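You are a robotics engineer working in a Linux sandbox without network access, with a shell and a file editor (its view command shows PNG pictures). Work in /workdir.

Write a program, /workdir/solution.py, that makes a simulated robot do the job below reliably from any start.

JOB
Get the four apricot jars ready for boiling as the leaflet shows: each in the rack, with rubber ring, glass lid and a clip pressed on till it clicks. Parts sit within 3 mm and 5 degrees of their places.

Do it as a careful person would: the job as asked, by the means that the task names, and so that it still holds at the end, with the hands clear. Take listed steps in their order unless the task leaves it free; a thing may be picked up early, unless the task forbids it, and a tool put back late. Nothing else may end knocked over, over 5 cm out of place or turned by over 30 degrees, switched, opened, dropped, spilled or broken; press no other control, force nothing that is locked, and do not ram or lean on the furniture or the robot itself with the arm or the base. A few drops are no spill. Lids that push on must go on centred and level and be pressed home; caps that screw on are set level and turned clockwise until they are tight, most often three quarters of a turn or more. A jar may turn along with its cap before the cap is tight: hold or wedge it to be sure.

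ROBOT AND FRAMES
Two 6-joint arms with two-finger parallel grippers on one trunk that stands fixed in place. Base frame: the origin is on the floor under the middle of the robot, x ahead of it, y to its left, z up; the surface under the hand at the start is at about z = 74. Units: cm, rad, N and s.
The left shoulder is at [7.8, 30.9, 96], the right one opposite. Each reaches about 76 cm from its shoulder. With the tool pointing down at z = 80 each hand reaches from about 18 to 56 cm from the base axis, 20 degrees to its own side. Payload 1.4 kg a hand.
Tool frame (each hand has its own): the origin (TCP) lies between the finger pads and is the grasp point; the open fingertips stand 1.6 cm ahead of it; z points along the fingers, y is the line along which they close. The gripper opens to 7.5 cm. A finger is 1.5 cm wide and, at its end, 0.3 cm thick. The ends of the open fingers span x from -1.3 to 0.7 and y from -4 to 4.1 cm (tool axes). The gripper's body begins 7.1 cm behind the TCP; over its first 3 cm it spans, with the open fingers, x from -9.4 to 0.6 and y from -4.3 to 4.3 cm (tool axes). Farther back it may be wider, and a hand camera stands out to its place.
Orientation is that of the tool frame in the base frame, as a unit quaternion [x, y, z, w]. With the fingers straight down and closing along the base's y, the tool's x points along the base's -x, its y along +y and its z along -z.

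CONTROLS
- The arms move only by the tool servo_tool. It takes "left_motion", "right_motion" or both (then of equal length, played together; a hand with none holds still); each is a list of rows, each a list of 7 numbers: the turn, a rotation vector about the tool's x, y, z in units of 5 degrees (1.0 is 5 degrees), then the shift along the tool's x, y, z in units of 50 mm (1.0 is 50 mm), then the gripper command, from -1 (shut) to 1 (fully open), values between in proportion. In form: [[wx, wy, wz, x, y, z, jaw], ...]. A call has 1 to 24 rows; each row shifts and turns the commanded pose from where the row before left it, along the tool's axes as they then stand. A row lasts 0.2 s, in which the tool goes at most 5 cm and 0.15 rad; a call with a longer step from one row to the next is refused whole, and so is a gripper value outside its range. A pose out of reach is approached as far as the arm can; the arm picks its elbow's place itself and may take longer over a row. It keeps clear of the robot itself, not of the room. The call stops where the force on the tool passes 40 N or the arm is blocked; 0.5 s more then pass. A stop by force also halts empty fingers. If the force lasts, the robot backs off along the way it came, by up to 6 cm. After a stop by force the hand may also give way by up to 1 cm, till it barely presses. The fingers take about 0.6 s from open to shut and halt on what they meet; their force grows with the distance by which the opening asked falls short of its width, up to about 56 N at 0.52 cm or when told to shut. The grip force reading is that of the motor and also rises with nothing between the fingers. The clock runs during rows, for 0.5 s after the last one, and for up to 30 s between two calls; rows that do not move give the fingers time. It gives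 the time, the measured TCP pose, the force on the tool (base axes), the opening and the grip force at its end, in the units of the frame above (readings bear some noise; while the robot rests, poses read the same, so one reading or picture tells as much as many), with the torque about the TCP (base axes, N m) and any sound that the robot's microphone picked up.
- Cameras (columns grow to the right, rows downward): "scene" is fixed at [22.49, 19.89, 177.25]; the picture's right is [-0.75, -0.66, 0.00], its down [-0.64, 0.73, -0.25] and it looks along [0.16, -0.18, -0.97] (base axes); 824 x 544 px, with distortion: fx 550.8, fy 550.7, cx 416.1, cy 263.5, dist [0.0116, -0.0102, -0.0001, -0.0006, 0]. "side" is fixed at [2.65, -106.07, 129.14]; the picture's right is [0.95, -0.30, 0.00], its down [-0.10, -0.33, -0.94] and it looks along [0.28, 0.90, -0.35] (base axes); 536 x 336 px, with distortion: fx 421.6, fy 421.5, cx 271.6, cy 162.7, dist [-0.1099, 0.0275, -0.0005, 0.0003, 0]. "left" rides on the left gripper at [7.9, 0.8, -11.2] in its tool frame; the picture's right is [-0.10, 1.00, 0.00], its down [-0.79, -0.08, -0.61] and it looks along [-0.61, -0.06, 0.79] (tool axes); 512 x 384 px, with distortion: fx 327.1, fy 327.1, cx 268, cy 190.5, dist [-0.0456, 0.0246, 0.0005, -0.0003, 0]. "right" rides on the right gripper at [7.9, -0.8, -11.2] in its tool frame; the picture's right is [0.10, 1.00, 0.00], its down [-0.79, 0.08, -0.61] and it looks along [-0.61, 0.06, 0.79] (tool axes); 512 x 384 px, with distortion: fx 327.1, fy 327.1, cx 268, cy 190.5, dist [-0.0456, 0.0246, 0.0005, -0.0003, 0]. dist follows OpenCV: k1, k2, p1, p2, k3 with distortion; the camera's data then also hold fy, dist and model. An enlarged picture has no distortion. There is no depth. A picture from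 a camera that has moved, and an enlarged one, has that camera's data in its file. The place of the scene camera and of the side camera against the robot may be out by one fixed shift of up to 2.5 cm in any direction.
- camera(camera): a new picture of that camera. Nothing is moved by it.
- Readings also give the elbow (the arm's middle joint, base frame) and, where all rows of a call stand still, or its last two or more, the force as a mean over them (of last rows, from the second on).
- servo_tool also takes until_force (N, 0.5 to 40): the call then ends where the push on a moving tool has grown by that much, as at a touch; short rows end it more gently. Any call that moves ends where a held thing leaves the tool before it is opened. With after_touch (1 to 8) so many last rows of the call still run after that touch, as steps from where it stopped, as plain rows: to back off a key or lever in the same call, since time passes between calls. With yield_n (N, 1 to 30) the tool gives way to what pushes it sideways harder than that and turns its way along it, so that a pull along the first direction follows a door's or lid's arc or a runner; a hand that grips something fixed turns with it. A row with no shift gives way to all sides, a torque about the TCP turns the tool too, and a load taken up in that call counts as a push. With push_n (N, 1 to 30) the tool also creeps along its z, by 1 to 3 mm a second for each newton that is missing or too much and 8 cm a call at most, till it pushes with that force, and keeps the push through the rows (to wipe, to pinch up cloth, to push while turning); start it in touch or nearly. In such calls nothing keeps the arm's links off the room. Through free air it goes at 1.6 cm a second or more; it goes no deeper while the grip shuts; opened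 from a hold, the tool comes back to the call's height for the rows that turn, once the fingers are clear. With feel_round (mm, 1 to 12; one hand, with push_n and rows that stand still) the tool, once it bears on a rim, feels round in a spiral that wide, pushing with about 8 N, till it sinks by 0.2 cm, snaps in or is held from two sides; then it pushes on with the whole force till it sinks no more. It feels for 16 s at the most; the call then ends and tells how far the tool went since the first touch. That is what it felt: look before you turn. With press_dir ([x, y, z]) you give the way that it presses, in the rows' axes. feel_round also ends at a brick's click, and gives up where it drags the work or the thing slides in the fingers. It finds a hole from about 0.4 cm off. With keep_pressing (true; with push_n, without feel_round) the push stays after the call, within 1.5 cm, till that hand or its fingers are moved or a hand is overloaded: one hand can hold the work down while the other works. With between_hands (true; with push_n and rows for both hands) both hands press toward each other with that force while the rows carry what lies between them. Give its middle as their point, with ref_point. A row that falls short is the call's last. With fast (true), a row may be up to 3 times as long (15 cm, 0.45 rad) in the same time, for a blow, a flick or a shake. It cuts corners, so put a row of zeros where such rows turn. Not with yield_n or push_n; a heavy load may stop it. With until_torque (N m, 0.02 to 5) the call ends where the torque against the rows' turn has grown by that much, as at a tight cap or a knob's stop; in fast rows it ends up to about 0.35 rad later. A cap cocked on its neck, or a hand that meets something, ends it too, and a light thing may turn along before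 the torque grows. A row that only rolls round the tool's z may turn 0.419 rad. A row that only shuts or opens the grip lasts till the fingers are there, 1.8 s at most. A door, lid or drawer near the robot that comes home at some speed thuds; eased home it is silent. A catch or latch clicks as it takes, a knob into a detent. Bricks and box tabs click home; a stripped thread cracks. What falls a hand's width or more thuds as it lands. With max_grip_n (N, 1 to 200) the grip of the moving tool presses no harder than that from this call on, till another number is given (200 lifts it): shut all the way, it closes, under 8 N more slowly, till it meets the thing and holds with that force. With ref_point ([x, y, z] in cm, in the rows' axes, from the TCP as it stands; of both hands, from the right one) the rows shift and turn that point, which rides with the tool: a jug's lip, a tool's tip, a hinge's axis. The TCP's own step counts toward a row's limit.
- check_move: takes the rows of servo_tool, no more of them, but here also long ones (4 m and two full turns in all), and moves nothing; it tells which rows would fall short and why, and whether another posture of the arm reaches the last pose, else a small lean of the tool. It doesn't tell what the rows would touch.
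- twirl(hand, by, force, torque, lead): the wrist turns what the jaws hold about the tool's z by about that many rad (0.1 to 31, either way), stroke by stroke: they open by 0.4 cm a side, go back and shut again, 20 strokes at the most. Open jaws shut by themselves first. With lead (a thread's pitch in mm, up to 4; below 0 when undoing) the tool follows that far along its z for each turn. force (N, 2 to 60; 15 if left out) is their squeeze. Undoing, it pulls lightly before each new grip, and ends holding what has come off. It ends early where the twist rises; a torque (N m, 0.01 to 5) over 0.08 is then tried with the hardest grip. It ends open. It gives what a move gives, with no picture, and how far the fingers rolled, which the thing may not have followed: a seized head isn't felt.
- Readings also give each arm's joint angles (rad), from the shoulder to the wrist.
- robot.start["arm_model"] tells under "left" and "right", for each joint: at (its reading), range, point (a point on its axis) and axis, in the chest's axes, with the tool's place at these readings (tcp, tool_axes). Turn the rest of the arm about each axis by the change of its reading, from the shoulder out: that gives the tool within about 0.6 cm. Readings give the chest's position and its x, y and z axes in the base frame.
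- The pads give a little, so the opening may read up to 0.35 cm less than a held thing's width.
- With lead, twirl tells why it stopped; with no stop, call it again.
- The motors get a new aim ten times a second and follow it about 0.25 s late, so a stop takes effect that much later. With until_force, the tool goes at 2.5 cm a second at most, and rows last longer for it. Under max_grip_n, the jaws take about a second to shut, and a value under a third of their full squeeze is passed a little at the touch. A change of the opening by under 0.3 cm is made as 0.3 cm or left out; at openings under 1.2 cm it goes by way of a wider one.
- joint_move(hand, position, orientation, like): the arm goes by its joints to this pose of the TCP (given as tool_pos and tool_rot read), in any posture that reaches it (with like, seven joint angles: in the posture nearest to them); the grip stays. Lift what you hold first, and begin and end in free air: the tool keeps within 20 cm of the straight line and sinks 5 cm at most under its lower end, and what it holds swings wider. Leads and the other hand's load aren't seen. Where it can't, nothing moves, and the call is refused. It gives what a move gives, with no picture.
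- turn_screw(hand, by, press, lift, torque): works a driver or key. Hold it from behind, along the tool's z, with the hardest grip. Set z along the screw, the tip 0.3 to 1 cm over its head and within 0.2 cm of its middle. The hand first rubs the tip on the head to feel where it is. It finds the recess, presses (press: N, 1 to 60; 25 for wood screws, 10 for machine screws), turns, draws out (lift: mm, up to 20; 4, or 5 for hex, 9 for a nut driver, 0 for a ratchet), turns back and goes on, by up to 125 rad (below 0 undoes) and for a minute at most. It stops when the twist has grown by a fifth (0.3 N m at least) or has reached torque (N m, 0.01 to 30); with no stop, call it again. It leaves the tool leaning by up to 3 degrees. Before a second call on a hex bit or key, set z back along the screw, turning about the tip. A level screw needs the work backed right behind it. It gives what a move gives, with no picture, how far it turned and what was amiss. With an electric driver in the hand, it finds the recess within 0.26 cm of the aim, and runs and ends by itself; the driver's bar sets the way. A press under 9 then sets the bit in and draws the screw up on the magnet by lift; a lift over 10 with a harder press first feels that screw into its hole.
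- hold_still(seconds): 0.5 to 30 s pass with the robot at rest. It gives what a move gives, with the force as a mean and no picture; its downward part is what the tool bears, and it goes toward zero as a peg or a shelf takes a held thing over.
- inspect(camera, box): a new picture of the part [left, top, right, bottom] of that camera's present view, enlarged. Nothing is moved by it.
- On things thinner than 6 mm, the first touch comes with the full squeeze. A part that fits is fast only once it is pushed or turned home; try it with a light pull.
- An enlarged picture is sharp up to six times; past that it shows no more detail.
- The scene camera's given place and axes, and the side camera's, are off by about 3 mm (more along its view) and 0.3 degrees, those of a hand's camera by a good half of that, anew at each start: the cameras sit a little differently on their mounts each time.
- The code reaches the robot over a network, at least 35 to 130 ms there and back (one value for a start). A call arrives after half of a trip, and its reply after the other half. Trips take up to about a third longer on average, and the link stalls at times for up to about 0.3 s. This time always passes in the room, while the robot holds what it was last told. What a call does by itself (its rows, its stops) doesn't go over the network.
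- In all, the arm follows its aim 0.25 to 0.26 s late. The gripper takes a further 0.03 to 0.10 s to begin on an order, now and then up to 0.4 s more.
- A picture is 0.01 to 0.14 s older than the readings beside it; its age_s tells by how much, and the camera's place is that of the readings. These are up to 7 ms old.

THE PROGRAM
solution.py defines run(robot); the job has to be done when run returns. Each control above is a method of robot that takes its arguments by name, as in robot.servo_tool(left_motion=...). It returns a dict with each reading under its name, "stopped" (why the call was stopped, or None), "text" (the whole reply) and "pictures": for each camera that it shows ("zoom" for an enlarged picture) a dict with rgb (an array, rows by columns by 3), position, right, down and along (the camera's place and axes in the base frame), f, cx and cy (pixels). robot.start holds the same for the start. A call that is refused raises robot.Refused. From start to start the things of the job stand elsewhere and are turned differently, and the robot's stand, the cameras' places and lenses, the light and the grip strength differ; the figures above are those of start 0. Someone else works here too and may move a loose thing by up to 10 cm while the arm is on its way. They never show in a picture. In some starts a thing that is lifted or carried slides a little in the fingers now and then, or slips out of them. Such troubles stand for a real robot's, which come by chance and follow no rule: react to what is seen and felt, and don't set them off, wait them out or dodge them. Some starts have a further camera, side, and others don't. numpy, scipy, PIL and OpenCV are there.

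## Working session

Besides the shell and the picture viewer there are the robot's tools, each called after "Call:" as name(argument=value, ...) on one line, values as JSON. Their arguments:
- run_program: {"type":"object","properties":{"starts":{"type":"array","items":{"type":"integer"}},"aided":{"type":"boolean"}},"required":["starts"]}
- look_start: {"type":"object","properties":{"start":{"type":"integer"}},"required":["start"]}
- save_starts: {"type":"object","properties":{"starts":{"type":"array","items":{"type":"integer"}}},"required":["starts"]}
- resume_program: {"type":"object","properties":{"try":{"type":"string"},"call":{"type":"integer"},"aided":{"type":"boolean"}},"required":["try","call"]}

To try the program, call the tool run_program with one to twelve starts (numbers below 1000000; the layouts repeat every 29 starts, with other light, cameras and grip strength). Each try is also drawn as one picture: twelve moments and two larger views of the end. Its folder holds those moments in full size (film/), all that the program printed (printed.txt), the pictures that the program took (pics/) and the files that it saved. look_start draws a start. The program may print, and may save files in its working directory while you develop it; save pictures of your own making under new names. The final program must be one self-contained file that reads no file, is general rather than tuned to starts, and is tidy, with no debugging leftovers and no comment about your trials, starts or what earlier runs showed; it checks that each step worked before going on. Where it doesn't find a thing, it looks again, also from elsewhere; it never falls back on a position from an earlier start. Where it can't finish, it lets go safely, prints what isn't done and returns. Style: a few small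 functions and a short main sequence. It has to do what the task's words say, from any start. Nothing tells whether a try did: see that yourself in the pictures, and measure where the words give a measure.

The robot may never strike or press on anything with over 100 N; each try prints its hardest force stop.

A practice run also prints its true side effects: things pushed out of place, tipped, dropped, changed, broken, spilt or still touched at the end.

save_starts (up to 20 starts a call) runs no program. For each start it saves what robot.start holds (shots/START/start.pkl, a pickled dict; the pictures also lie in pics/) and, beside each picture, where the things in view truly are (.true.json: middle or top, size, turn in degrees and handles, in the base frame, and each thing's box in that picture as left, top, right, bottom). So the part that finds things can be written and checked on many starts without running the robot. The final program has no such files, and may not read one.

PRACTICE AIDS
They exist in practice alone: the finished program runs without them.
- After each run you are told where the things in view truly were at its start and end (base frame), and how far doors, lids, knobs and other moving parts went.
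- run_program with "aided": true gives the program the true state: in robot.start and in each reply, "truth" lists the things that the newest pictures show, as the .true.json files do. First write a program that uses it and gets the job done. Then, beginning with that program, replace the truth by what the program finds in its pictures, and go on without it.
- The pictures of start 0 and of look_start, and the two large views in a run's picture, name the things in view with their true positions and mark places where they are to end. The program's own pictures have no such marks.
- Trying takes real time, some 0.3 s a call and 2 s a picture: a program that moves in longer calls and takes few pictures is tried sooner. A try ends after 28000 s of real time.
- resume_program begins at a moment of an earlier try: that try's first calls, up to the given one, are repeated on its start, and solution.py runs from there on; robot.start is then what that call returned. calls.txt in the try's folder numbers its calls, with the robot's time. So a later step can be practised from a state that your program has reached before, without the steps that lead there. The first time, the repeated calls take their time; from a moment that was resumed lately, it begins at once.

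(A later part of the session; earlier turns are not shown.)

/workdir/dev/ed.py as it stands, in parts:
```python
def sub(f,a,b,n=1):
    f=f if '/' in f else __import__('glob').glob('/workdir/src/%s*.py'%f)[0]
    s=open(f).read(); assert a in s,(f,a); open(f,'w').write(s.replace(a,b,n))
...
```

```bash
cd /workdir; cat src/p7_plan.py; cat dev/harness.py
```

```text
# ---------------------------------------------------------------- choosing grips and ways

# A grip: the tool's pose in the thing's frame, the point between the pads that counts, the opening
# for the approach, the squeeze, and the openings at which the thing is held properly.
Grip = collections.namedtuple("Grip", "T pad opening force widths")
Move = collections.namedtuple("Move", "rating arm thing grip goals goal")
HOVER = 6.0
YAWS = np.arange(0, 360, 15) * DEG
LEANS = np.arange(0.05, 0.86, 0.1)
PARK = {"left": aim(1.5, 0.3, (10, 60, 100)), "right": aim(-0.6, 0.25, (26, -43, 99))}
OUT_OF_SIGHT = aim(2.1, 0.3, (-10, 61, 100))
MEETING_PLACES = list(itertools.product((33, 39), (-9, -1, 7), (93, 99)))
BACK_OUT = shift(-Z * 7)
FLAT_PAD = np.array([0.1, 0, 1.2])
FINGER_LOWS = np.r_[FINGER, [(-7, 0, -6)]]


def grip_at(frame, pad, opening, force, widths):
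    return Grip(frame @ shift(-np.array(pad, float)), np.array(pad, float), opening, force, widths)


def clip_by_legs(frame):
    return grip_at(shift(-Z * 0.9) @ frame, (0, 0, 0.75), OPEN, 45, (6.0, 6.9))


def pinches(strip):
    """Grips from above on a piece of a lying clip's strip, which runs along the x of that upright frame."""
    return [grip_at(strip @ aim(yaw, 0, Z * 0.3) @ turn(X * roll) @ turn(-Y * lean), (0.05, 0, 1.0), 2.3, 25, (0.05, 1.1))
            for yaw in (0, np.pi) for lean in np.r_[-0.55:0.8:0.1] for roll in (0, 0.2, -0.2, 0.4, -0.4)]


def threaded(room, thing):
    """Whether a thing is a ring that may lie round a peg or a jar's neck, not one that has fallen."""
    in_rack = norm((thing.middle - room.rack[:3, 3])[:2]) < 13.5 and thing.middle[2] < PLATE + 6
    return thing.kind == "ring" and thing.tilt < 18 * DEG and not in_rack


def grips(room, thing, handover=False):
    """Groups of grips; those of one group leave the same choice of poses for setting the thing down."""
    kind = thing.kind
    if kind == "jar":
        leans = np.outer([1, -1], [0.6, 0.75, 0.9, 1.05, 1.57, 1.9, 2.2]).ravel() if lying(thing) else np.arange(0.05, 1.4, 0.1)
        height = 4.4 if lying(thing) else 6.6
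        return [[grip_at(aim(yaw, lean, Z * height), (0, 0, 0), OPEN, 40, (5.1, 6.0)) for yaw in YAWS] for lean in leans]
    if kind == "lid":
        return [[grip_at(aim(yaw, lean), (0.2, 0, 1.2), OPEN, 20, (5.3, 6.0)) for yaw in YAWS]
                for lean in np.r_[-0.45:0.7:0.1, 0.7:1.1:0.03]]
    if kind == "ring":
        mat = min(room.mats, key=lambda mat: norm(mat[0][:3, 3] - thing.middle))[0] if room.mats else np.eye(4)
        yaws = heading(mat[:3, 0] @ thing.T[:3, :3]) + np.add.outer(np.arange(4) * 90, [0, -12, 12]).ravel() * DEG
        yaws = yaws if threaded(room, thing) else YAWS
        return [[grip_at(aim(yaw, lean) @ shift(Y * side * 2.67), FLAT_PAD, 1.1, 15, (0.2, 0.8)) for yaw in yaws]
                for lean in LEANS[1:] for side in (1, -1)]
    upward = turn(-X * np.round(np.arctan2(*thing.T[2, 1:3]) / (np.pi / 2)) * np.pi / 2)
    if handover:
        return [[grip for grip in pinches(upward) if grip.T[2, 1] > 0 and grip.T[0, 2] * grip.T[0, 0] < -0.1]]
    spans = [clip_by_legs(upward @ aim(yaw, lean)) for yaw in (np.pi / 2, -np.pi / 2) for lean in np.r_[-0.45:1.0:0.1]]
    strips = [upward] + [shift((x, 0, -0.9)) @ upward @ turn(Z * np.pi / 2) for x in (-LEG, LEG)]
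    return [[grip] for grip in spans + [grip for strip in strips if lying(thing) for grip in pinches(strip)]]


def astride(grip):
    """For a ring: the tool's pose with the open fingers on either side of it, nearer the one opposite the grip."""
    return grip.T @ shift(Y * inv(grip.T)[1, 3] * (1 - 0.5 / 2.67))


def ease(room, arm, T, opening, obstacles):
    """How comfortably the hand stands at T; minus infinity if it cannot."""
    u = arm.solve(T, 0.05)
    if u is None:
        return -np.inf
    tips = apply(T, np.concatenate([(FINGER_LOWS + Y * opening / 2) * [1, side, 1] for side in (1, -1)]))
    fingers, body = clearance(T, opening, obstacles)
    height = (tips[:, 2] - room.floor(tips)).min()
    under_trunk = tips[:, 0].min() < TRUNK_FRONT + arm.error[9] + 0.5
    if fingers < 0.25 - room.unease or body < 0.8 - room.unease or height < -0.55 or under_trunk:
        return -np.inf
    margin = np.minimum(u - LOWEST, HIGHEST - u).min()
    return (1.5 * min(fingers, 1.2) + 0.5 * min(body, 3) + 2 * min(height, 0.1) + 4 * min(margin, 0.35)
            - 0.3 * abs(u[4]) - 0.2 * abs(u[5]) + room.unease * RANDOM.standard_normal())


def best(options, rate):
    """The highest rating and the option that has it."""
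    return max(((rate(option), option) for option in options), key=lambda rated: rated[0], default=(-np.inf, None))


def best_goal(room, arm, thing, held, opening, goals):
    """The best of the goals for a thing whose pose in the tool's frame is held."""
    obstacles = room.obstacles(thing, *room.beneath(goals[0][:3, 3]))
    return best(goals, lambda goal: ease(room, arm, goal @ inv(held), opening, obstacles))


def plan_move(room, arm, thing, goals):
    """The best way for one arm to take a thing to one of the goals (None: to the other hand)."""
    obstacles, moves = room.obstacles(thing, *room.beneath(thing.middle)), []

    def rate(grip):
        rating = ease(room, arm, thing.T @ grip.T, grip.opening, obstacles) - 1.5 * abs(np.arcsin(-grip.T[2, 0]) - 0.35) * (thing.kind != "clip")
        if thing.kind == "clip" and lying(thing):
            rating -= 4 * abs(grip.T[2, 2]) + abs(grip.T[1, 0] + 0.25) + abs(apply(grip.T, grip.pad)[0])
        return min(rating, ease(room, arm, thing.T @ astride(grip), OPEN, obstacles)) if threaded(room, thing) else rating

    for group in grips(room, thing, handover=goals is None):
        rating, grip = best(group, rate)
        if rating > -np.inf:
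            end, goal = (0, None) if goals is None else best_goal(room, arm, thing, inv(grip.T), grip.opening, goals)
            moves.append(Move(rating + end, arm, thing, grip, goals, goal))
    rating, move = best(moves, lambda move: move.rating)
    return move if rating > -np.inf else None


def best_move(room, moves):
    return best(filter(None, moves), lambda move: move.rating + (move.arm is room.left))[1]


def turned(T, kind):
    """The poses that are as good as T for that kind of thing."""
    return [T @ turn(Z * yaw) for yaw in ((0, np.pi) if kind == "clip" else YAWS)]


def plan_direct(room, thing, holder):
    """The move that ends in the holder, for a clip on its side by way of both hands."""
    if thing.kind == "clip" and lying(thing):
        return plan_move(room, room.right, thing, None)
    seats = turned(room.seat(thing.kind, holder), thing.kind)
    return best_move(room, [plan_move(room, arm, thing, seats) for arm in (room.left, room.right)])


def free_spots(room, thing, near):
    """Flat, empty places between the mats' outer edges, the nearest first."""
    corners = [apply(frame, CUBE * np.r_[half, 0]) for frame, half in room.mats] + [apply(room.rack, circle(11, 0))]
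    hull, taken = cv2.convexHull(np.float32(np.concatenate(corners)[:, :2])), cKDTree(np.concatenate([room.obstacles(thing)] + room.pegs)[:, :2])
    radius, spots = 5.0 if thing.kind == "jar" else 4.0, []
    for spot in sorted(np.mgrid[20:66:1.5, -40:56:1.5, 0:1].reshape(3, -1).T, key=lambda spot: norm(spot[:2] - near)):
        if (cv2.pointPolygonTest(hull, spot[:2].tolist(), True) > 2 and taken.query(spot[:2])[0] > radius + 1.5
                and all(norm(spot - other) > 5 for other in spots)):
            heights = room.floor(spot + circle(radius, 0, 16))
            if np.ptp(heights) == 0 and heights[0] != PLATE:
                spots.append(spot)
                yield spot + Z * heights[0]


def stagings(room, thing, spot):
    """Sets of resting poses at a spot from which the thing is easier to take, the most useful first."""
    kind, ahead = thing.kind, heading(spot - (room.left if thing.kind == "jar" else room.right).base)
    if kind != "clip":
        sets = [[rot(Z * yaw) for yaw in YAWS]]
        if kind == "lid":
            sets.append([rot(Z * yaw) @ thing.T[:3, :3] for yaw in YAWS])
        if kind == "jar" and lying(thing):
            sets.append([rot(Z * (ahead + way)) @ rot(X * np.pi / 2) @ rot(Z * yaw) for way in (0, np.pi) for yaw in YAWS])
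    elif lying(thing):
        sets = [[rot(Z * (ahead + yaw * DEG)) @ rot(X * np.pi / 2) @ rot(Z * flip) for yaw in yaws for flip in (0, np.pi)]
                for yaws in ((180, 160, 200), (135, 225), (110, 250), (80, 280))]
    else:
        rolls = np.array([80, 68, 58]) if thing.tilt < 1 else np.array([100, 112, 122])
        sets = [[rot(Z * yaw) @ rot(X * way * roll * DEG) for yaw in YAWS for way in (1, -1)] for roll in rolls]
    return [[resting(kind, R, spot) for R in turns] for turns in sets]


def settled(kind, T):
    """How a thing comes to rest when let go at T: a clip that leans far enough falls on its side."""
    if kind == "lid":
        return resting(kind, np.eye(3), Thing(kind, T).foot)
    if kind != "clip" or not lying(Thing(kind, T)):
        return T
    back = unit(T[:3, 2] * [1, 1, 0])
    return resting(kind, np.c_[np.cross(Z, back), Z, back], Thing(kind, T).foot)


def plan_detour(room, thing, holder):
    """A move to a free spot, if possible to one from which the thing can go straight to the holder."""
    arms = (room.left, room.right)[::1 if thing.kind in ("jar", "ring") else -1]
    near = {"jar": (42, 30), "ring": (42, 30), "lid": (37, 0), "clip": (38, -22)}[thing.kind]
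    moves, start = [], thing.T
    for arm, spot in itertools.product(arms, list(itertools.islice(free_spots(room, thing, near), 5))):
        move = next(filter(None, (plan_move(room, arm, thing, goals) for goals in stagings(room, thing, spot))), None)
        if move:
            thing.T = settled(thing.kind, move.goal)
            onward, thing.T = plan_direct(room, thing, holder), start
            if onward:
                return move
            moves.append(move)
    return moves[0] if moves else None


def plan(room, kind, holder):
    """The next move towards getting a thing of that kind into the holder; None if none can be taken."""
    things = room.loose(kind)
    stray = [thing for thing in things if room.beneath(thing.middle) or norm((thing.middle - room.rack[:3, 3])[:2]) < 11]
    for choice in (stray, things):
        move = best_move(room, [plan_direct(room, thing, holder) for thing in choice])
        move = move or next(filter(None, (plan_detour(room, thing, holder) for thing in choice)), None)
        if move:
            return move
    return None


def plan_nudge(room, thing):
    """An arm, and its pose in the thing's frame, whose closing fingers push a leaning ring or lid uphill."""
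    uphill, obstacles = unit(thing.T[2, :3] * [1, 1, 0]), room.obstacles(thing, *room.beneath(thing.middle))
    middle = 0.5 * uphill + Z * 0.3 * (thing.kind == "lid")
    options = [(arm, aim(yaw, lean, middle) @ shift(-FLAT_PAD)) for arm in (room.left, room.right) for yaw in YAWS for lean in LEANS[1:6]]
    rating, option = best([(arm, T) for arm, T in options if abs(T[:3, 1] @ uphill) > 0.5], lambda option: (
        ease(room, option[0], thing.T @ option[1], OPEN, obstacles) + 4 * abs(option[1][:3, 1] @ uphill)))
    return option if rating > -np.inf else None


def plan_take(room, holder):
    """The left hand's grip for the clip in the right hand, and its goals: the seat, or else a stand for the right hand."""
    clip, hand = room.right.load, apply(shift(Z * 100) @ inv(room.right.load.T), HAND_SHAPE)
    stands = ([resting("clip", rot(Z * yaw * DEG), spot) for yaw in (75, 90, 105, 255, 270, 285)] for spot in free_spots(room, clip, (38, -2)))
    for goals in itertools.chain([turned(room.seat("clip", holder), "clip")], itertools.islice(stands, 5)):
        rating, grip = best([clip_by_legs(aim(np.pi / 2, lean)) for lean in LEANS], lambda grip: (
            best_goal(room, room.left, clip, inv(grip.T), OPEN, goals)[0] + 1.5 * grip.T[2, 0]
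            + 3 * min(*clearance(shift(Z * 100) @ grip.T, OPEN, hand), 1)))
        if rating > -np.inf:
            return grip, goals
    raise Trouble("the left hand has no place for a clip")


def plan_meeting(room, grip):
    """A pose in which the right hand holds its clip level, so that the left hand can come down on it with that grip."""
    clip, obstacles = room.right.load, room.obstacles()

    def rate(T):
        if room.right.solve(T, 0.1) is None:
            return -np.inf
        take, higher, hover = [shift(Z * up) @ T @ clip.T @ grip.T for up in (0, 3, HOVER)]
        eases = [ease(room, room.right, T, 1, obstacles), *[ease(room, room.left, U, OPEN, obstacles) for U in (take, hover)],
                 2 + 0.4 * clearance(T @ BACK_OUT, 4, obstacles)[1]]
        return min(eases) + min(*clearance(higher, OPEN, apply(T, HAND_SHAPE)), 2) - 1.5 * take[2, 2]

    rating, T = best([pose(rot(Z * yaw) @ rot(X * tilt * DEG), place) @ inv(clip.T)
                      for place in MEETING_PLACES for yaw in YAWS for tilt in range(0, 61, 15)], rate)
    if rating == -np.inf:
        raise Trouble("the clip cannot be handed over")
    return T


def raised(arm, T, height):
    """A pose within reach at that height, above T or a little nearer to the shoulder."""
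    inward = unit((arm.base - T[:3, 3]) * [1, 1, 0])
    for back, tip in ((0, 0), (3, 0), (0, 0.2), (6, 0), (0, 0.4), (10, 0), (15, 0), (6, 0.4)):
        via = pose(rot(np.cross(Z, inward) * tip) @ T[:3, :3], T[:3, 3] + Z * (height - T[2, 3]) + inward * back)
        if arm.solve(via, 0.03) is not None:
            return [via]
    return []


def leeway(arm, T, obstacles):
    """Least distance from the hand at T and its load to the obstacles (a tree of points)."""
    load = obstacles.query(apply(T, arm.load.points), distance_upper_bound=4)[0].min() if arm.load else np.inf
    return min(*clearance(T, arm.width, obstacles.data), load)


def straight_ways(arm, goal):
    """Paths to a pose: the direct one, and others that go up first and come down last."""
    for height in (0, 86, 91, 96, 101, 106):
        vias = [via for T in (arm.T, goal) if T[2, 3] < height - 1 for via in raised(arm, T, height)]
        if vias or not height:
            yield arm.path(vias + [goal])


def roundabout_ways(arm, goal):
    """Paths to a pose by way of raised postures that are picked at random."""
    up, down = [raised(arm, T, 92) if T[2, 3] < 91 else [] for T in (arm.T, goal)]
    middle = (arm.u + arm.path([goal])[-1]) / 2
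    for u in np.clip(middle + RANDOM.normal(0, 0.4, (80, 6)), LOWEST + 0.2, HIGHEST - 0.2):
        via = arm.model(u, arm.slack, arm.error)
        if 92 < via[2, 3] < 110 and via[2, 2] < 0.1:
            with contextlib.suppress(Trouble):
                yield arm.path(up + [via] + down + [goal])


def travel(room, arm, goal):
    """Go to a pose by a way that keeps the hand and its load clear of everything."""
    if norm(arm.T - goal) < 0.01:
        return
    arm.resync()
    obstacles = cKDTree(np.r_[room.obstacles(), apply(arm.other.T, HAND_SHAPE)])
< truncated lines 285-315 >
...o far' not in l: log('   TEXT',l[:260])
            if out.get('stopped'): log('   STOP',out['stopped'])
            return out
        return g
def bbc(th): return apply(th.T,{'jar':Z*4.2,'clip':-Z*0.87}.get(th.kind,0*Z))
def true_near(kind,p):
    L=[t for t in st.truth if t['name'].split()[-1]==kind]
    t=min(L,key=lambda t:norm(np.array(t['centre'])+st.off-p),default=None)
    return None if t is None or norm(np.array(t['centre'])+st.off-p)>3 else dict(t,p=np.array(t['centre'])+st.off)
def hook(name,after=None,before=None,owner=None):
    f=getattr(owner,name) if owner else G[name]
    def g(*a,**k):
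        if before: before(*a,**k)
        r=f(*a,**k)
        if after: after(r,*a,**k)
        return r
    if owner: setattr(owner,name,g)
    else: G[name]=g
st.hist=[]
def after_search(th,view,kind,*a,**k): st.last=(view,th); st.hist=st.hist[-12:]+[st.last]
hook('search',after_search)
def overlay(tag):
    view,th=st.last; im=np.ascontiguousarray(view.rgb[...,::-1]); p,_=outline(th.kind,apply(inv(th.T),view.T[:3,3]))
    for q in view.project(apply(th.T,p)): cv2.circle(im,tuple(int(c) for c in np.clip(q,-999,2999)*8),7,(0,255,0),-1,cv2.LINE_AA,3)
    os.makedirs('ov',exist_ok=True); cv2.imwrite('ov/%04d_%s.jpg'%(st.n,tag),im)
def after_locate(r,arm,kind,T,*a,**k):
    th=st.last[1]; t=true_near(kind,bbc(th)); who=sys._getframe(2).f_code.co_name; who=sys._getframe(3).f_code.co_name if who in ('g','expect') else who
    log('  see %-10s %-4s s%.2f'%(who,kind,th.score),'d',th.T[:3,3]-T[:3,3],'r%.0f tilt %.1f'%(norm(rotvec(inv(T)@th.T))/DEG,th.tilt/DEG),*(('err',bbc(th)-t['p'],'T',t['tilt']) if t else ()),'' if r else 'NONE')
    overlay(who+'_'+kind); dump(who+'_'+kind,st.last[0],guess=T,found=th.T,tool=arm.T)
hook('locate',after_locate)
st.fits=[]; st.nf=10
def after_fit(r,view,*a,**k): st.fits=st.fits+[(view,r)] if len(st.fits)<st.nf else st.fits
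hook('fit',after_fit)
def dump(tag,view,**k):
    os.makedirs('dump',exist_ok=True); pickle.dump(dict(pic=view.picture,T=view.T,white=view.white,truth=st.truth,off=st.off,**k),open('dump/%04d_%s.pkl'%(st.n,tag),'wb'))
_cl=G['check_load']
def check_load(arm):
    old=arm.load.T.copy(); st.fits=[]; st.nf=14 if arm.load.kind=="ring" else 10
    try: _cl(arm)
    finally:
        k=max(range(st.nf),key=lambda k:st.fits[k][1].score+0.03*(k==0)); st.last=(st.fits[k][0],Thing(arm.load.kind,arm.T@arm.load.T,st.fits[k][1].score)); th=st.last[1]; t=true_near(th.kind,bbc(th)); new=inv(arm.T)@th.T
        log('  load %s #%d s%.2f (%.2f) w%.2f'%(th.kind,k,th.score,st.fits[0][1].score,arm.width),'d',apply(new,SHAPE[th.kind].mean(0))-apply(old,SHAPE[th.kind].mean(0)),'r',(rotvec(new@inv(old))/DEG).round(0),'tilt %.1f'%(th.tilt/DEG),*(('err',bbc(th)-t['p'],'T',t['tilt']) if t else ())); overlay('load_'+th.kind); dump('load_'+th.kind,st.last[0],tool=arm.T,old=old,found=th.T)
G['check_load']=check_load
_tr=G['travel']
def travel(room,arm,goal):
    try: _tr(room,arm,goal)
    except Trouble as e: log('  TRAVEL',e,'goal',goal[:3,3],arm.solve(goal,-0.04),'at',arm.T[:3,3],arm.u); raise
G['travel']=travel
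def after_identify(r,room,cam,kinds,spot):
    st.last=max([h for h in st.hist if h[0] is st.hist[-1][0]],key=lambda l:l[1].score); th=st.last[1]; kind=th.kind; t=true_near(kind,bbc(th))
    if not r or th.score<0.3 or (t and (norm(bbc(th)-t['p'])>1.3 or abs(t['tilt']-th.tilt/DEG)>15)): log('  id',kind,r,'s%.2f'%th.score,th.middle,'tilt %.0f'%(th.tilt/DEG),*(('err',bbc(th)-t['p'],t['tilt']) if t else ())); overlay('id_'+kind)
hook('identify',after_identify,owner=Room)
def after_rack(r,room):
    t=[t for t in st.truth if 'rack' in t['name']]
    if t and not st.off.any(): st.off=np.r_[room.rack[:2,3]-t[0]['centre'][:2],0]
    log('rack',room.rack[:3,3],'%.1f'%(heading(room.rack[:3,0])/DEG),st.off)
hook('find_rack',after_rack,owner=Room)
hook('scan',lambda r,room,cam,*a: cam is room.scene or log('SCAN',cam.side,cam.T[:3,3].round(0),[(k,len(room.loose(k)),room.missing(k)) for k in KINDS]),owner=Room)
hook('survey',lambda r,room: log('SURVEY',[(k,len(room.loose(k)),room.missing(k)) for k in KINDS]),owner=Room)
def before_learn(arm,C,W): st.inn=((C@inv(arm.mount))[:3,3]-arm.T[:3,3],rotvec(inv(arm.T)@C@inv(arm.mount))/DEG)
hook('learn',lambda r,arm,C,W: log('  cal',arm.side,arm.T[:3,3].round(0),*st.inn,'fit',np.array([norm(arm.misfit(s,arm.error)) for s in arm.sightings]).round(1)),before_learn,owner=Arm)
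hook('find_fingers',lambda r,arm: log('fingers',arm.side,'%.2f'%st.last[1].score,(inv(arm.T)@st.last[1].T)[:3,3]))
def lean_of(T): return 'yaw %.0f lean %.0f'%(heading(T[:3,1])/DEG-90,np.arccos(-T[2,2])/DEG)
hook('plan',lambda m,room,kind,holder: log('PLAN none',kind) if m is None else log('PLAN',kind,holder,m.arm.side,m.thing.middle.round(1),'tilt %.0f'%(m.thing.tilt/DEG),lean_of(m.thing.T@m.grip.T),'r%.1f'%m.rating,*(() if m.goal is None else ('to',m.goal[:3,3].round(1),lean_of(m.goal@m.grip.T))),'t %.0f cpu %.0f'%(st.t,time.process_time())))
hook('plan_nudge',lambda r,room,th: log('NUDGE',th.kind,th.middle,'tilt %.1f'%(th.tilt/DEG),'uphill %.0f'%(heading(-th.T[:3,2])/DEG),r and (r[0].side,lean_of(th.T@r[1]))))
hook('plan_meeting',lambda r,room,grip: log('  handover',r[:3,3],lean_of(r),'take lean %.2f'%-grip.T[2,0]))
hook('lower',lambda r,arm,T,point,gate: log('  lowered miss',arm.miss(T,point),(rotvec(T@inv(arm.T))/DEG).round(1),'F',arm.reply[arm.side+'_contact_force']))
hook('slip_over',lambda r,arm,T: log('  slip',r,arm.miss(T,arm.load.T[:3,3]),(rotvec(T@inv(arm.T))/DEG).round(1),'F',arm.reply[arm.side+'_contact_force']))
hook('take_hold',lambda r,room,arm,thing,grip: log('  hold',arm.side,arm.width,'miss',arm.miss(thing.T@grip.T,grip.pad)))
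hook('true_seat',lambda r,room,arm,kind,holder: log('  seat d',r-room.seat(kind,holder)[:3,3]))
def after_bear(r,arm,start,point,forces): log('    bear %.0f'%forces[0],apply(forward(arm.u,arm.base),point)-apply(forward(start,arm.base),point),arm.reply[arm.side+'_contact_force'])
hook('bear',after_bear,owner=Arm)
_take=G['take_hold']
def take_hold(room,arm,thing,grip):
    j=Arm.jaws
    def jaws(s,w,*a,**k):
        if w: 
            log('  MISSED width',s.width,'F',s.reply[s.side+'_contact_force']); st.n-=1; v=arm.look(); os.makedirs('ov',exist_ok=True); save('ov/%04d_missed.jpg'%st.n,v.rgb); st.n+=1
        j(s,w,*a,**k)
    Arm.jaws=jaws
    try: _take(room,arm,thing,grip)
    finally: Arm.jaws=j
G['take_hold']=take_hold
def after_install(r,room,arm,holder):
    if room.things[-1].holder is None: return log('  ASKEW',room.things[-1].kind)
    th=room.stack(holder)[-1]; t=true_near(th.kind,bbc(th)); j=true_near('jar',room.seat('jar',holder)[:3,3]+Z*4.2)
    if t: log('  DONE',th.kind,'true off',t['p']-bbc(th) if th.kind=='jar' or not j else t['p']-j['p'],'tilt',t['tilt'],'yaw',t['yaw'] if th.kind=='clip' else '')
hook('install',after_install)
def checkpoint(room,*a):
    r=room.scene.robot; objs=(room.scene,room.left,room.right)
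    for o in objs: o.robot=None
    c=copy.deepcopy(room)
    for o in objs: o.robot=r
    for o in (c.scene,c.left,c.right): o.wide.rgb=o.wide.rgb[...,:0]; o.wide.picture=dict(o.wide.picture,rgb=o.wide.rgb); o.wide.cache={}
    os.makedirs('cp',exist_ok=True); pickle.dump((c,st.off),open('cp/%d.pkl'%st.n,'wb'))
hook('advance',before=checkpoint)
st.troubles=0
def _print(*a):
    log('TROUBLE/PRINT',*a); st.troubles+=1
    if st.troubles>st.most: log('END t %.0f cpu %.0f wall %.0f'%(st.t,time.process_time(),time.time()-st.t0)); raise Enough
class Enough(BaseException): pass
G['print']=_print
def run(robot,resume=None,limit=None,most=3,trace=True,moves=None,fresh=False):
    st.trace=trace
    if moves:
        st.moves=0
        def cnt(*a):
            st.moves+=1
            if st.moves>moves: raise Enough
        hook("advance",before=cnt)
    st.most=most
    robot=Count(robot)
    if limit:
        f=G['open_steps']; G['open_steps']=lambda room: [s for s in f(room) if limit(s)]
    if resume:
        room,st.off=load('/workdir/runs/%s/cp/%d.pkl'%resume); st.n=resume[1]
        for o in (room.scene,room.left,room.right): o.robot=robot
        room.left.other,room.right.other=room.right,room.left
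        for t in room.things: t.nudges=0
        for a in (room.left,room.right): refit(a)
        if not hasattr(room,'fixtures'): room.fixtures=np.r_[room.leaflet,fence(room.mats)]
        for a in (room.left,room.right):
            if fresh: a.lead=np.outer([0,1,-1],FRICTION)
            if isinstance(a.lead,dict): a.lead=np.array([0*FRICTION,a.lead[1],a.lead[-1]]); a.way=a.way.astype(int); a.snapped=False
        cls=G['Room']; gr=G['get_ready']; G['Room']=lambda robot: room; G['get_ready']=lambda room: G.update(Room=cls,get_ready=gr)
    try: G['run'](robot)
    except Enough: pass
    except Exception: log(traceback.format_exc()); raise
    finally: log('END t %.0f cpu %.0f wall %.0f'%(st.t,time.process_time(),time.time()-st.t0))
def survey_only(robot):
    robot=Count(robot); st.most=99
    room=Room(robot)
    for arm in (room.left,room.right): arm.resync(); arm.go(PARK[arm.side])
    room.survey()
    for t in room.things:
        tr=true_near(t.kind,bbc(t)); log(t.kind,t.middle.round(1),'s%.2f c%.2f tilt %.0f'%(t.score,t.colour,t.tilt/DEG),*(('err',(bbc(t)-tr['p']).round(1),tr['tilt']) if tr else ('NOTRUTH',)))
    st.n=0; checkpoint(room)
def at_press(robot,resume,fn):
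    """run till the press, checkpoint there, then call fn(room,arm)"""
    def press(arm,*a):
        checkpoint(st.room); fn(st.room,arm,*a); raise Enough
    G['press']=press; hook('advance',before=lambda room,*a: setattr(st,'room',room))
    run(robot,resume=resume,most=1)
def from_cp(robot,resume,fn):
    robot=Count(robot); st.most=99
    room,st.off=load('/workdir/runs/%s/cp/%d.pkl'%resume); st.n=resume[1]; st.room=room
    for o in (room.scene,room.left,room.right): o.robot=robot
    fn(room)
st.trace=False
def cmd_of(arm):
    c=inverse(arm.command,arm.base); return None if c is None else ((c-arm.u)*1000).round(0)
def tau_of(arm):
    T=forward(arm.u,arm.base); J=[]
    for n in np.eye(6)*1e-5:
        U=forward(arm.u+n,arm.base); J.append(np.r_[(U-T)[:3,3]/100,rotvec(U@inv(T))]/1e-5)
    return (-np.array(J)@np.r_[arm.reply[arm.side+'_contact_force'],arm.reply[arm.side+'_ft_torque']]/STIFFNESS*1000).round(0)
def after_follow(r,arm,path,**k):
    if st.trace and len(path):
        who=sys._getframe(2).f_code.co_name
        log('     f %-7s n%d'%(who,len(path)),'want',((path[-1]-st.u0)*1000).round(0),'short',((path[-1]-arm.u)*1000).round(0),'p',arm.T[:3,3].round(2),'cmd',cmd_of(arm),'F',arm.reply[arm.side+'_contact_force'])
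hook('follow',after_follow,lambda arm,*a,**k: setattr(st,'u0',arm.u),owner=Arm)
def far_test(robot):
    robot=Count(robot); st.most=99
    arm=Arm(robot,'left'); arm.resync()
    for u0 in ([-0.44,0.95,0.71,0.99,0.07,0.2],[-0.44,1.05,0.55,0.99,0.07,0.2]):
        u0=np.array(u0); arm.follow(arm.line(arm.u,u0,3.5)); c=inverse(arm.command,arm.base)
        log('at',arm.u,cmd_of(arm),tau_of(arm))
        base=arm.u.copy()
        for d in ([0,0,0],[0,0,0],[31,0,0],[68,4,-35],[68,4,-35],[40,0,-15],[40,-15,-15],[40,-30,-15],[40,-45,-15],[40,-30,-15],[40,-15,-15],[40,0,-15],[40,15,-15],[40,30,-15],[40,45,-15],[0,30,0],[-30,30,20],[-60,30,40],[-30,30,20]):
            c=base+np.r_[0,d,0,0]/1000; T=forward(c,arm.base); arm.send([T,T])
            log(d,'u',((arm.u-base)*1000).round(0)[1:4],'cmd-u',cmd_of(arm)[1:4],'tau',tau_of(arm)[1:4],'F',arm.reply['left_contact_force'],arm.reply['left_joint angles'])
def far_test(robot):
    robot=Count(robot); st.most=99
    arm=Arm(robot,'left'); arm.resync(); out=[]
    for u0 in ([-0.44,0.95,0.71,0.99,0.07,0.2],[-0.44,0.45,1.5,0.7,0.07,0.2]):
        u0=np.array(u0); arm.follow(arm.line(arm.u,u0,3.5))
        base=arm.u.copy(); box=[200,120,328,216]; first=None
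        for d in ([0,0,0],[0,0,0],[31,0,0],[68,4,-35],[68,4,-35],[40,0,-15],[40,-15,-15],[40,-30,-15],[40,-45,-15],[40,-30,-15],[40,-15,-15],[40,0,-15],[40,15,-15],[40,30,-15],[40,45,-15],[0,30,0],[-30,30,20]):
            c=base+np.r_[0,d,0,0]/1000; T=forward(c,arm.base); arm.send([T,T])
            r=robot.inspect(camera='left',box=box); v=View(r['pictures']['zoom'])
            out.append(dict(d=d,u=arm.u,base=base,read=arm.read,joints=arm.reply['left_joint angles'],pic=v.picture,T=v.T))
    pickle.dump(out,open('far.pkl','wb'))
def path_test(robot):
    robot=Count(robot); st.most=99; st.trace=True
    room=Room(robot); arm=room.right
    for a in (room.left,room.right): a.resync(); a.go(PARK[a.side])
    goal=np.array([0.07,0.93,1.17,1.09,-0.29,1.08]); start=arm.u
    path=arm.line(arm.u,goal,3.5)
    for u in path: log(u,forward(u,arm.base)[:3,3])
    r=arm.follow(path); log('fast',r,arm.u)
    for c in robot.start['pictures']: robot.camera(camera=c)
    arm.resync(); arm.go(PARK['right'])
    for k in range(0,len(path),2):
        r=arm.follow(path[k:k+2]); log('slow',k,r,arm.u)
        if r: break
def path_test(robot):
    robot=Count(robot); st.most=99; st.trace=True
    room=Room(robot); a=room.left
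    a.resync(); room.right.resync()
    for u in ([-0.9,0.0,1.45,0.2,0,0],[-1.2,0.0,1.45,0.6,0,0]):
        a.follow(list(a.u+(np.array(u)-a.u)*k/12 for k in range(1,13))); log(a.T@a.mount)
        robot.camera(camera='left'); robot.camera(camera='side')
def path_test(robot):
    robot=Count(robot); st.most=99; st.trace=True
    room=Room(robot); a=room.left
    a.resync(); room.right.resync(); room.right.go(PARK['right'])
    for u in ([-1.1,0.0,1.45,0.75,0,0],[-1.1,-0.8,2.2,0.6,0,0]):
        a.follow(list(a.u+(np.array(u)-a.u)*k/12 for k in range(1,13))); log(a.T@a.mount)
        robot.camera(camera='left'); robot.camera(camera='side')

def press_exp(room,arm):
    point = arm.load.T[:3, 3]
    arm.stroke(shift(-Z * 0.8) @ arm.T, point)
    start=arm.u
    def show(tag):
        log(tag,'moved',apply(forward(arm.u,arm.base),point)-apply(forward(start,arm.base),point),'F',arm.reply[arm.side+'_contact_force'],'off',(arm.command-arm.read)[:3,3],'rot',rotvec(arm.command@inv(arm.read))/DEG,'cmd',cmd_of(arm),'t',arm.reply['t'],'snap',arm.snapped)
        log('    ',repr([l for l in arm.reply['text'].split('\n') if not l.startswith(('t:','left_','right_','chest'))]))
    for f in (5,8,11): arm.bear(start,point,[f]*3); show('step %d'%f)
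    arm.bear(start,point,[14,14,14,14,11]); show('pulse14')
    arm.bear(start,point,[11,14,17,17,17,14,11]); show('pulse17')
    arm.bear(start,point,[11,14,17,20,20,20,17,14,11]); show('pulse20')
    arm.bear(start,point,[11,14,17,20,23,23,23,20,17,14,11]); show('pulse23')
    arm.bear(start,point,[5,8,11,11]); show('back 11')
    way=(arm.command-arm.read)[:3,3]
    arm.send([arm.command]*10,push_n=20,press_dir=(unit(way)@arm.command[:3,:3]).tolist()); show('push20')
    arm.send([arm.command]*20,push_n=25,press_dir=(unit(way)@arm.command[:3,:3]).tolist()); show('push25')
    arm.send([arm.command]*2); show('after')
```

```bash
cd /workdir; cat > tmp/e.py <<'E'
from ed import *
sub('p7','thing.tilt < 18 * DEG and not in_rack','thing.tilt < 28 * DEG and not in_rack')
E
dev/py tmp/e.py; dev/stub.sh 'run(robot,most=12)'; tail -22 src/p7_plan.py
```

```text
stub ok


def travel(room, arm, goal):
    """Go to a pose by a way that keeps the hand and its load clear of everything."""
    if norm(arm.T - goal) < 0.01:
        return
    arm.resync()
    obstacles = cKDTree(np.r_[room.obstacles(), apply(arm.other.T, HAND_SHAPE)])

    def rate(path):
        gaps = np.array([leeway(arm, arm.model(u, arm.slack, arm.error), obstacles)
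                         for a, b in zip([arm.u] + path, path) for u in ((a + b) / 2, b)])
        clear = gaps.min() >= min(0.6, gaps[0], gaps[-1]) - 0.3
        return -(np.maximum(3 - gaps, 0) ** 3).sum() - 0.1 * len(path) if clear else -np.inf

    rating, path = best(straight_ways(arm, goal), rate)
    if rating == -np.inf:
        rating, path = best(roundabout_ways(arm, goal), rate)
    if rating == -np.inf:
        raise Trouble("the %s hand has no clear way" % arm.side)
    if arm.follow(path) or norm(arm.miss(goal)) > 3:
        raise Trouble("the %s hand was held up on its way" % arm.side)
```

Call:
run_program(starts=[110,111,119,125,114], aided=true)

```text
start 110: the program ran to its end; ended at 1094 s after 743 calls; force stops 0; side effects: none; picture: runs/055_start110/film.png
truly, at the start (base frame, cm): boiling rack middle [40.0, 19.0, 76.4], turned -90.0 degrees; apricot jar middle [23.8, 38.7, 79.0], turned -90.0 degrees; rubber ring middle [23.8, 48.5, 75.9], turned -90.0 degrees; glass lid middle [23.6, 0.6, 75.4], turned -88.0 degrees; apricot jar middle [31.6, 38.7, 79.0], turned -90.0 degrees; rubber ring middle [31.6, 48.5, 75.9], turned -90.0 degrees; glass lid middle [31.4, 0.8, 75.4], turned -88.0 degrees; apricot jar middle [39.4, 38.7, 79.0], turned -90.0 degrees; rubber ring middle [39.4, 48.5, 75.9], turned -90.0 degrees; glass lid middle [39.2, 1.0, 75.4], turned -88.0 degrees; apricot jar middle [47.6, 40.2, 79.0], turned 7.0 degrees; rubber ring middle [47.2, 48.5, 75.9], turned -90.0 degrees; glass lid middle [54.0, 1.1, 74.6], turned 118.0 degrees; spring clip middle [19.0, -7.4, 75.4], turned -132.0 degrees; spring clip middle [30.5, -12.3, 75.6], turned 162.0 degrees; spring clip middle [40.1, -8.0, 75.6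], turned -149.0 degrees
truly, at the end (base frame, cm): boiling rack middle [40.0, 19.0, 76.4], turned -90.0 degrees; apricot jar middle [34.9, 23.9, 79.1], turned -92.0 degrees; rubber ring middle [34.8, 23.9, 82.5], turned -176.0 degrees; glass lid middle [34.9, 23.9, 83.3], turned -61.0 degrees; apricot jar middle [35.0, 14.1, 79.1], turned -150.0 degrees; rubber ring middle [35.0, 14.1, 82.5], turned -111.0 degrees; glass lid middle [45.2, 14.1, 83.3], turned -51.0 degrees; apricot jar middle [45.1, 14.0, 79.1], turned -121.0 degrees; rubber ring middle [45.0, 24.1, 82.5], turned -115.0 degrees; glass lid middle [35.0, 14.1, 83.3], turned -77.0 degrees; apricot jar middle [45.0, 24.1, 79.1], turned -24.0 degrees; rubber ring middle [45.2, 14.1, 82.5], turned -123.0 degrees; glass lid middle [45.0, 24.1, 83.3], turned 122.0 degrees; spring clip middle [34.9, 23.9, 83.2], turned -90.0 degrees; spring clip middle [35.0, 14.1, 83.2], turned -90.0 degrees; spring clip middle [45.1, 14.0, 83.2], turned -89.0 degrees

start 111: the program ran to its end; ended at 1263 s after 862 calls; force stops 0; side effects: none; picture: runs/055_start111/film.png
truly, at the start (base frame, cm): boiling rack middle [41.9, 14.5, 76.4], turned 173.0 degrees; apricot jar middle [23.8, 33.7, 79.0], turned -90.0 degrees; rubber ring middle [23.8, 43.5, 75.9], turned -90.0 degrees; glass lid middle [23.7, -3.5, 75.4], turned 82.0 degrees; apricot jar middle [31.6, 33.7, 79.0], turned -90.0 degrees; rubber ring middle [31.6, 43.5, 75.9], turned -90.0 degrees; glass lid middle [31.6, -5.5, 75.4], turned -90.0 degrees; apricot jar middle [39.4, 33.7, 79.0], turned -90.0 degrees; rubber ring middle [39.4, 43.5, 75.9], turned -90.0 degrees; glass lid middle [39.4, -5.5, 75.4], turned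 -90.0 degrees; apricot jar middle [47.2, 33.7, 79.0], turned -90.0 degrees; rubber ring middle [47.2, 43.5, 75.9], turned -90.0 degrees; glass lid middle [53.2, -7.1, 75.1], turned 114.0 degrees; spring clip middle [41.6, -24.1, 74.8], turned 158.0 degrees; spring clip middle [35.4, -13.0, 75.6], turned 26.0 degrees; spring clip middle [28.1, -24.4, 74.8], turned -139.0 degrees
truly, at the end (base frame, cm): boiling rack middle [42.0, 14.5, 76.4], turned 173.0 degrees; apricot jar middle [37.6, 20.2, 79.1], turned -147.0 degrees; rubber ring middle [37.6, 20.2, 82.5], turned 151.0 degrees; glass lid middle [37.6, 20.2, 83.3], turned 120.0 degrees; apricot jar middle [36.5, 10.2, 79.1], turned -161.0 degrees; rubber ring middle [36.6, 10.2, 82.5], turned -137.0 degrees; glass lid middle [47.8, 18.9, 83.3], turned -40.0 degrees; apricot jar middle [47.7, 18.8, 79.1], turned -112.0 degrees; rubber ring middle [47.7, 18.9, 82.5], turned -117.0 degrees; glass lid middle [46.4, 9.0, 83.3], turned -67.0 degrees; apricot jar middle [46.4, 8.9, 79.1], turned -113.0 degrees; rubber ring middle [46.4, 9.0, 82.5], turned -126.0 degrees; glass lid middle [36.6, 10.3, 83.3], turned 110.0 degrees; spring clip middle [46.4, 8.9, 83.2], turned 172.0 degrees; spring clip middle [37.6, 20.2, 83.2], turned 172.0 degrees; spring clip middle [47.7, 18.8, 83.2], turned 172.0 degrees

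start 119: the program ran to its end; ended at 1401 s after 916 calls; force stops 0; side effects: none; picture: runs/055_start119/film.png
truly, at the start (base frame, cm): boiling rack middle [54.9, 2.4, 76.4], turned -90.0 degrees; apricot jar middle [38.8, 23.7, 79.0], turned -90.0 degrees; rubber ring middle [38.8, 33.5, 75.9], turned -90.0 degrees; glass lid middle [35.4, -13.3, 75.2], turned 155.0 degrees; apricot jar middle [46.6, 23.7, 79.0], turned -90.0 degrees; rubber ring middle [46.6, 33.5, 75.9], turned -90.0 degrees; glass lid middle [45.3, -19.4, 75.4], turned -2.0 degrees; apricot jar middle [54.4, 23.7, 79.0], turned -90.0 degrees; rubber ring middle [54.4, 33.5, 75.9], turned -90.0 degrees; glass lid middle [54.8, -15.9, 75.4], turned -90.0 degrees; apricot jar middle [62.2, 23.7, 79.0], turned -90.0 degrees; rubber ring middle [62.2, 33.5, 75.9], turned -90.0 degrees; glass lid middle [75.4, -22.1, 74.6], turned 175.0 degrees; spring clip middle [48.3, -32.9, 75.2], turned 10.0 degrees; spring clip middle [56.4, -25.3, 75.6], turned -28.0 degrees; spring clip middle [37.2, -35.8, 74.8], turned 8.0 degrees
truly, at the end (base frame, cm): boiling rack middle [55.0, 2.5, 76.4], turned -91.0 degrees; apricot jar middle [59.9, -2.5, 79.1], turned -109.0 degrees; rubber ring middle [60.2, 7.4, 82.5], turned -118.0 degrees; glass lid middle [60.0, 7.4, 83.3], turned -172.0 degrees; apricot jar middle [60.1, 7.4, 79.1], turned -97.0 degrees; rubber ring middle [50.0, 7.4, 82.5], turned -128.0 degrees; glass lid middle [59.8, -2.5, 83.3], turned 10.0 degrees; apricot jar middle [50.0, -2.6, 79.1], turned -127.0 degrees; rubber ring middle [50.0, -2.7, 82.5], turned -123.0 degrees; glass lid middle [49.9, -2.7, 83.3], turned -104.0 degrees; apricot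 jar middle [50.0, 7.4, 79.1], turned -117.0 degrees; rubber ring middle [59.9, -2.5, 82.5], turned -118.0 degrees; glass lid middle [50.0, 7.4, 83.3], turned -156.0 degrees; spring clip middle [50.0, -2.6, 83.2], turned -90.0 degrees; spring clip middle [59.9, -2.5, 83.2], turned -92.0 degrees; spring clip middle [50.0, 7.4, 83.2], turned -91.0 degrees

start 125: the program ran to its end; ended at 1663 s after 1183 calls; force stops 0; side effects: none; picture: runs/055_start125/film.png
truly, at the start (base frame, cm): boiling rack middle [56.6, 10.4, 76.4], turned -87.0 degrees; apricot jar middle [38.8, 28.7, 79.0], turned -90.0 degrees; rubber ring middle [38.8, 38.5, 75.9], turned -90.0 degrees; glass lid middle [34.4, -7.6, 75.1], turned -92.0 degrees; apricot jar middle [46.6, 28.7, 79.0], turned -90.0 degrees; rubber ring middle [46.6, 38.5, 75.9], turned -90.0 degrees; glass lid middle [43.1, -8.1, 75.4], turned 114.0 degrees; apricot jar middle [54.4, 28.7, 79.0], turned -90.0 degrees; rubber ring middle [54.4, 38.5, 75.9], turned -90.0 degrees; glass lid middle [54.4, -10.5, 75.4], turned -90.0 degrees; apricot jar middle [71.3, 39.1, 78.2], turned -145.0 degrees; rubber ring middle [62.2, 38.5, 75.9], turned -90.0 degrees; glass lid middle [64.3, -9.2, 75.4], turned -33.0 degrees; spring clip middle [40.0, -16.9, 75.6], turned -10.0 degrees; spring clip middle [51.7, -26.7, 75.4], turned 150.0 degrees; spring clip middle [38.8, -30.8, 74.8], turned -61.0 degrees
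truly, at the end (base frame, cm): boiling rack middle [56.6, 10.4, 76.4], turned -87.0 degrees; apricot jar middle [51.8, 5.1, 79.1], turned -70.0 degrees; rubber ring middle [51.3, 15.1, 82.5], turned -125.0 degrees; glass lid middle [61.3, 15.6, 83.3], turned -38.0 degrees; apricot jar middle [61.8, 5.7, 79.1], turned -112.0 degrees; rubber ring middle [61.7, 5.7, 82.5], turned -123.0 degrees; glass lid middle [61.7, 5.8, 83.3], turned 124.0 degrees; apricot jar middle [61.3, 15.5, 79.1], turned -107.0 degrees; rubber ring middle [51.7, 5.1, 82.5], turned -126.0 degrees; glass lid middle [51.6, 5.1, 83.3], turned -84.0 degrees; apricot jar middle [51.3, 15.1, 79.1], turned -169.0 degrees; rubber ring middle [61.3, 15.5, 82.5], turned -115.0 degrees; glass lid middle [51.3, 15.0, 83.3], turned -15.0 degrees; spring clip middle [51.8, 5.1, 83.2], turned -86.0 degrees; spring clip middle [61.8, 5.7, 83.2], turned -86.0 degrees; spring clip middle [39.8, -30.4, 74.8], turned -64.0 degrees

start 114: the program ran to its end; ended at 1913 s after 1370 calls; force stops 1, the hardest at 47 N; side effects: none; picture: runs/055_start114/film.png
truly, at the start (base frame, cm): boiling rack middle [39.0, 13.3, 76.4], turned -95.0 degrees; apricot jar middle [23.8, 33.7, 79.0], turned -90.0 degrees; rubber ring middle [23.8, 43.5, 75.9], turned -90.0 degrees; glass lid middle [20.9, -0.8, 75.1], turned -47.0 degrees; apricot jar middle [31.6, 33.7, 79.0], turned -90.0 degrees; rubber ring middle [31.6, 43.5, 75.9], turned -90.0 degrees; glass lid middle [31.6, -5.5, 75.4], turned -90.0 degrees; apricot jar middle [39.4, 33.7, 79.0], turned -90.0 degrees; rubber ring middle [39.4, 43.5, 75.9], turned -90.0 degrees; glass lid middle [39.4, -5.5, 75.4], turned -90.0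 degrees; apricot jar middle [47.2, 33.7, 79.0], turned -90.0 degrees; rubber ring middle [47.2, 43.5, 75.9], turned -90.0 degrees; glass lid middle [54.7, -5.7, 74.6], turned -171.0 degrees; spring clip middle [44.2, -17.7, 75.6], turned -101.0 degrees; spring clip middle [32.2, -20.1, 75.6], turned 99.0 degrees; spring clip middle [37.3, -21.7, 75.4], turned 71.0 degrees
truly, at the end (base frame, cm): boiling rack middle [39.0, 13.3, 76.4], turned -95.0 degrees; apricot jar middle [34.4, 18.6, 79.1], turned -155.0 degrees; rubber ring middle [44.5, 17.9, 82.5], turned 156.0 degrees; glass lid middle [34.4, 18.5, 83.3], turned 57.0 degrees; apricot jar middle [33.7, 8.6, 79.1], turned -120.0 degrees; rubber ring middle [43.7, 7.9, 82.5], turned -136.0 degrees; glass lid middle [43.8, 7.9, 83.3], turned -80.0 degrees; apricot jar middle [44.4, 17.9, 79.1], turned -104.0 degrees; rubber ring middle [34.4, 18.5, 82.5], turned -123.0 degrees; glass lid middle [44.5, 17.9, 83.3], turned -126.0 degrees; apricot jar middle [43.7, 7.9, 79.1], turned -65.0 degrees; rubber ring middle [33.7, 8.6, 82.5], turned -138.0 degrees; glass lid middle [33.7, 8.6, 83.3], turned 157.0 degrees; spring clip middle [43.7, 7.9, 83.2], turned -94.0 degrees; spring clip middle [33.7, 8.6, 83.2], turned -95.0 degrees; spring clip middle [34.4, 18.6, 83.2], turned -95.0 degrees
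```

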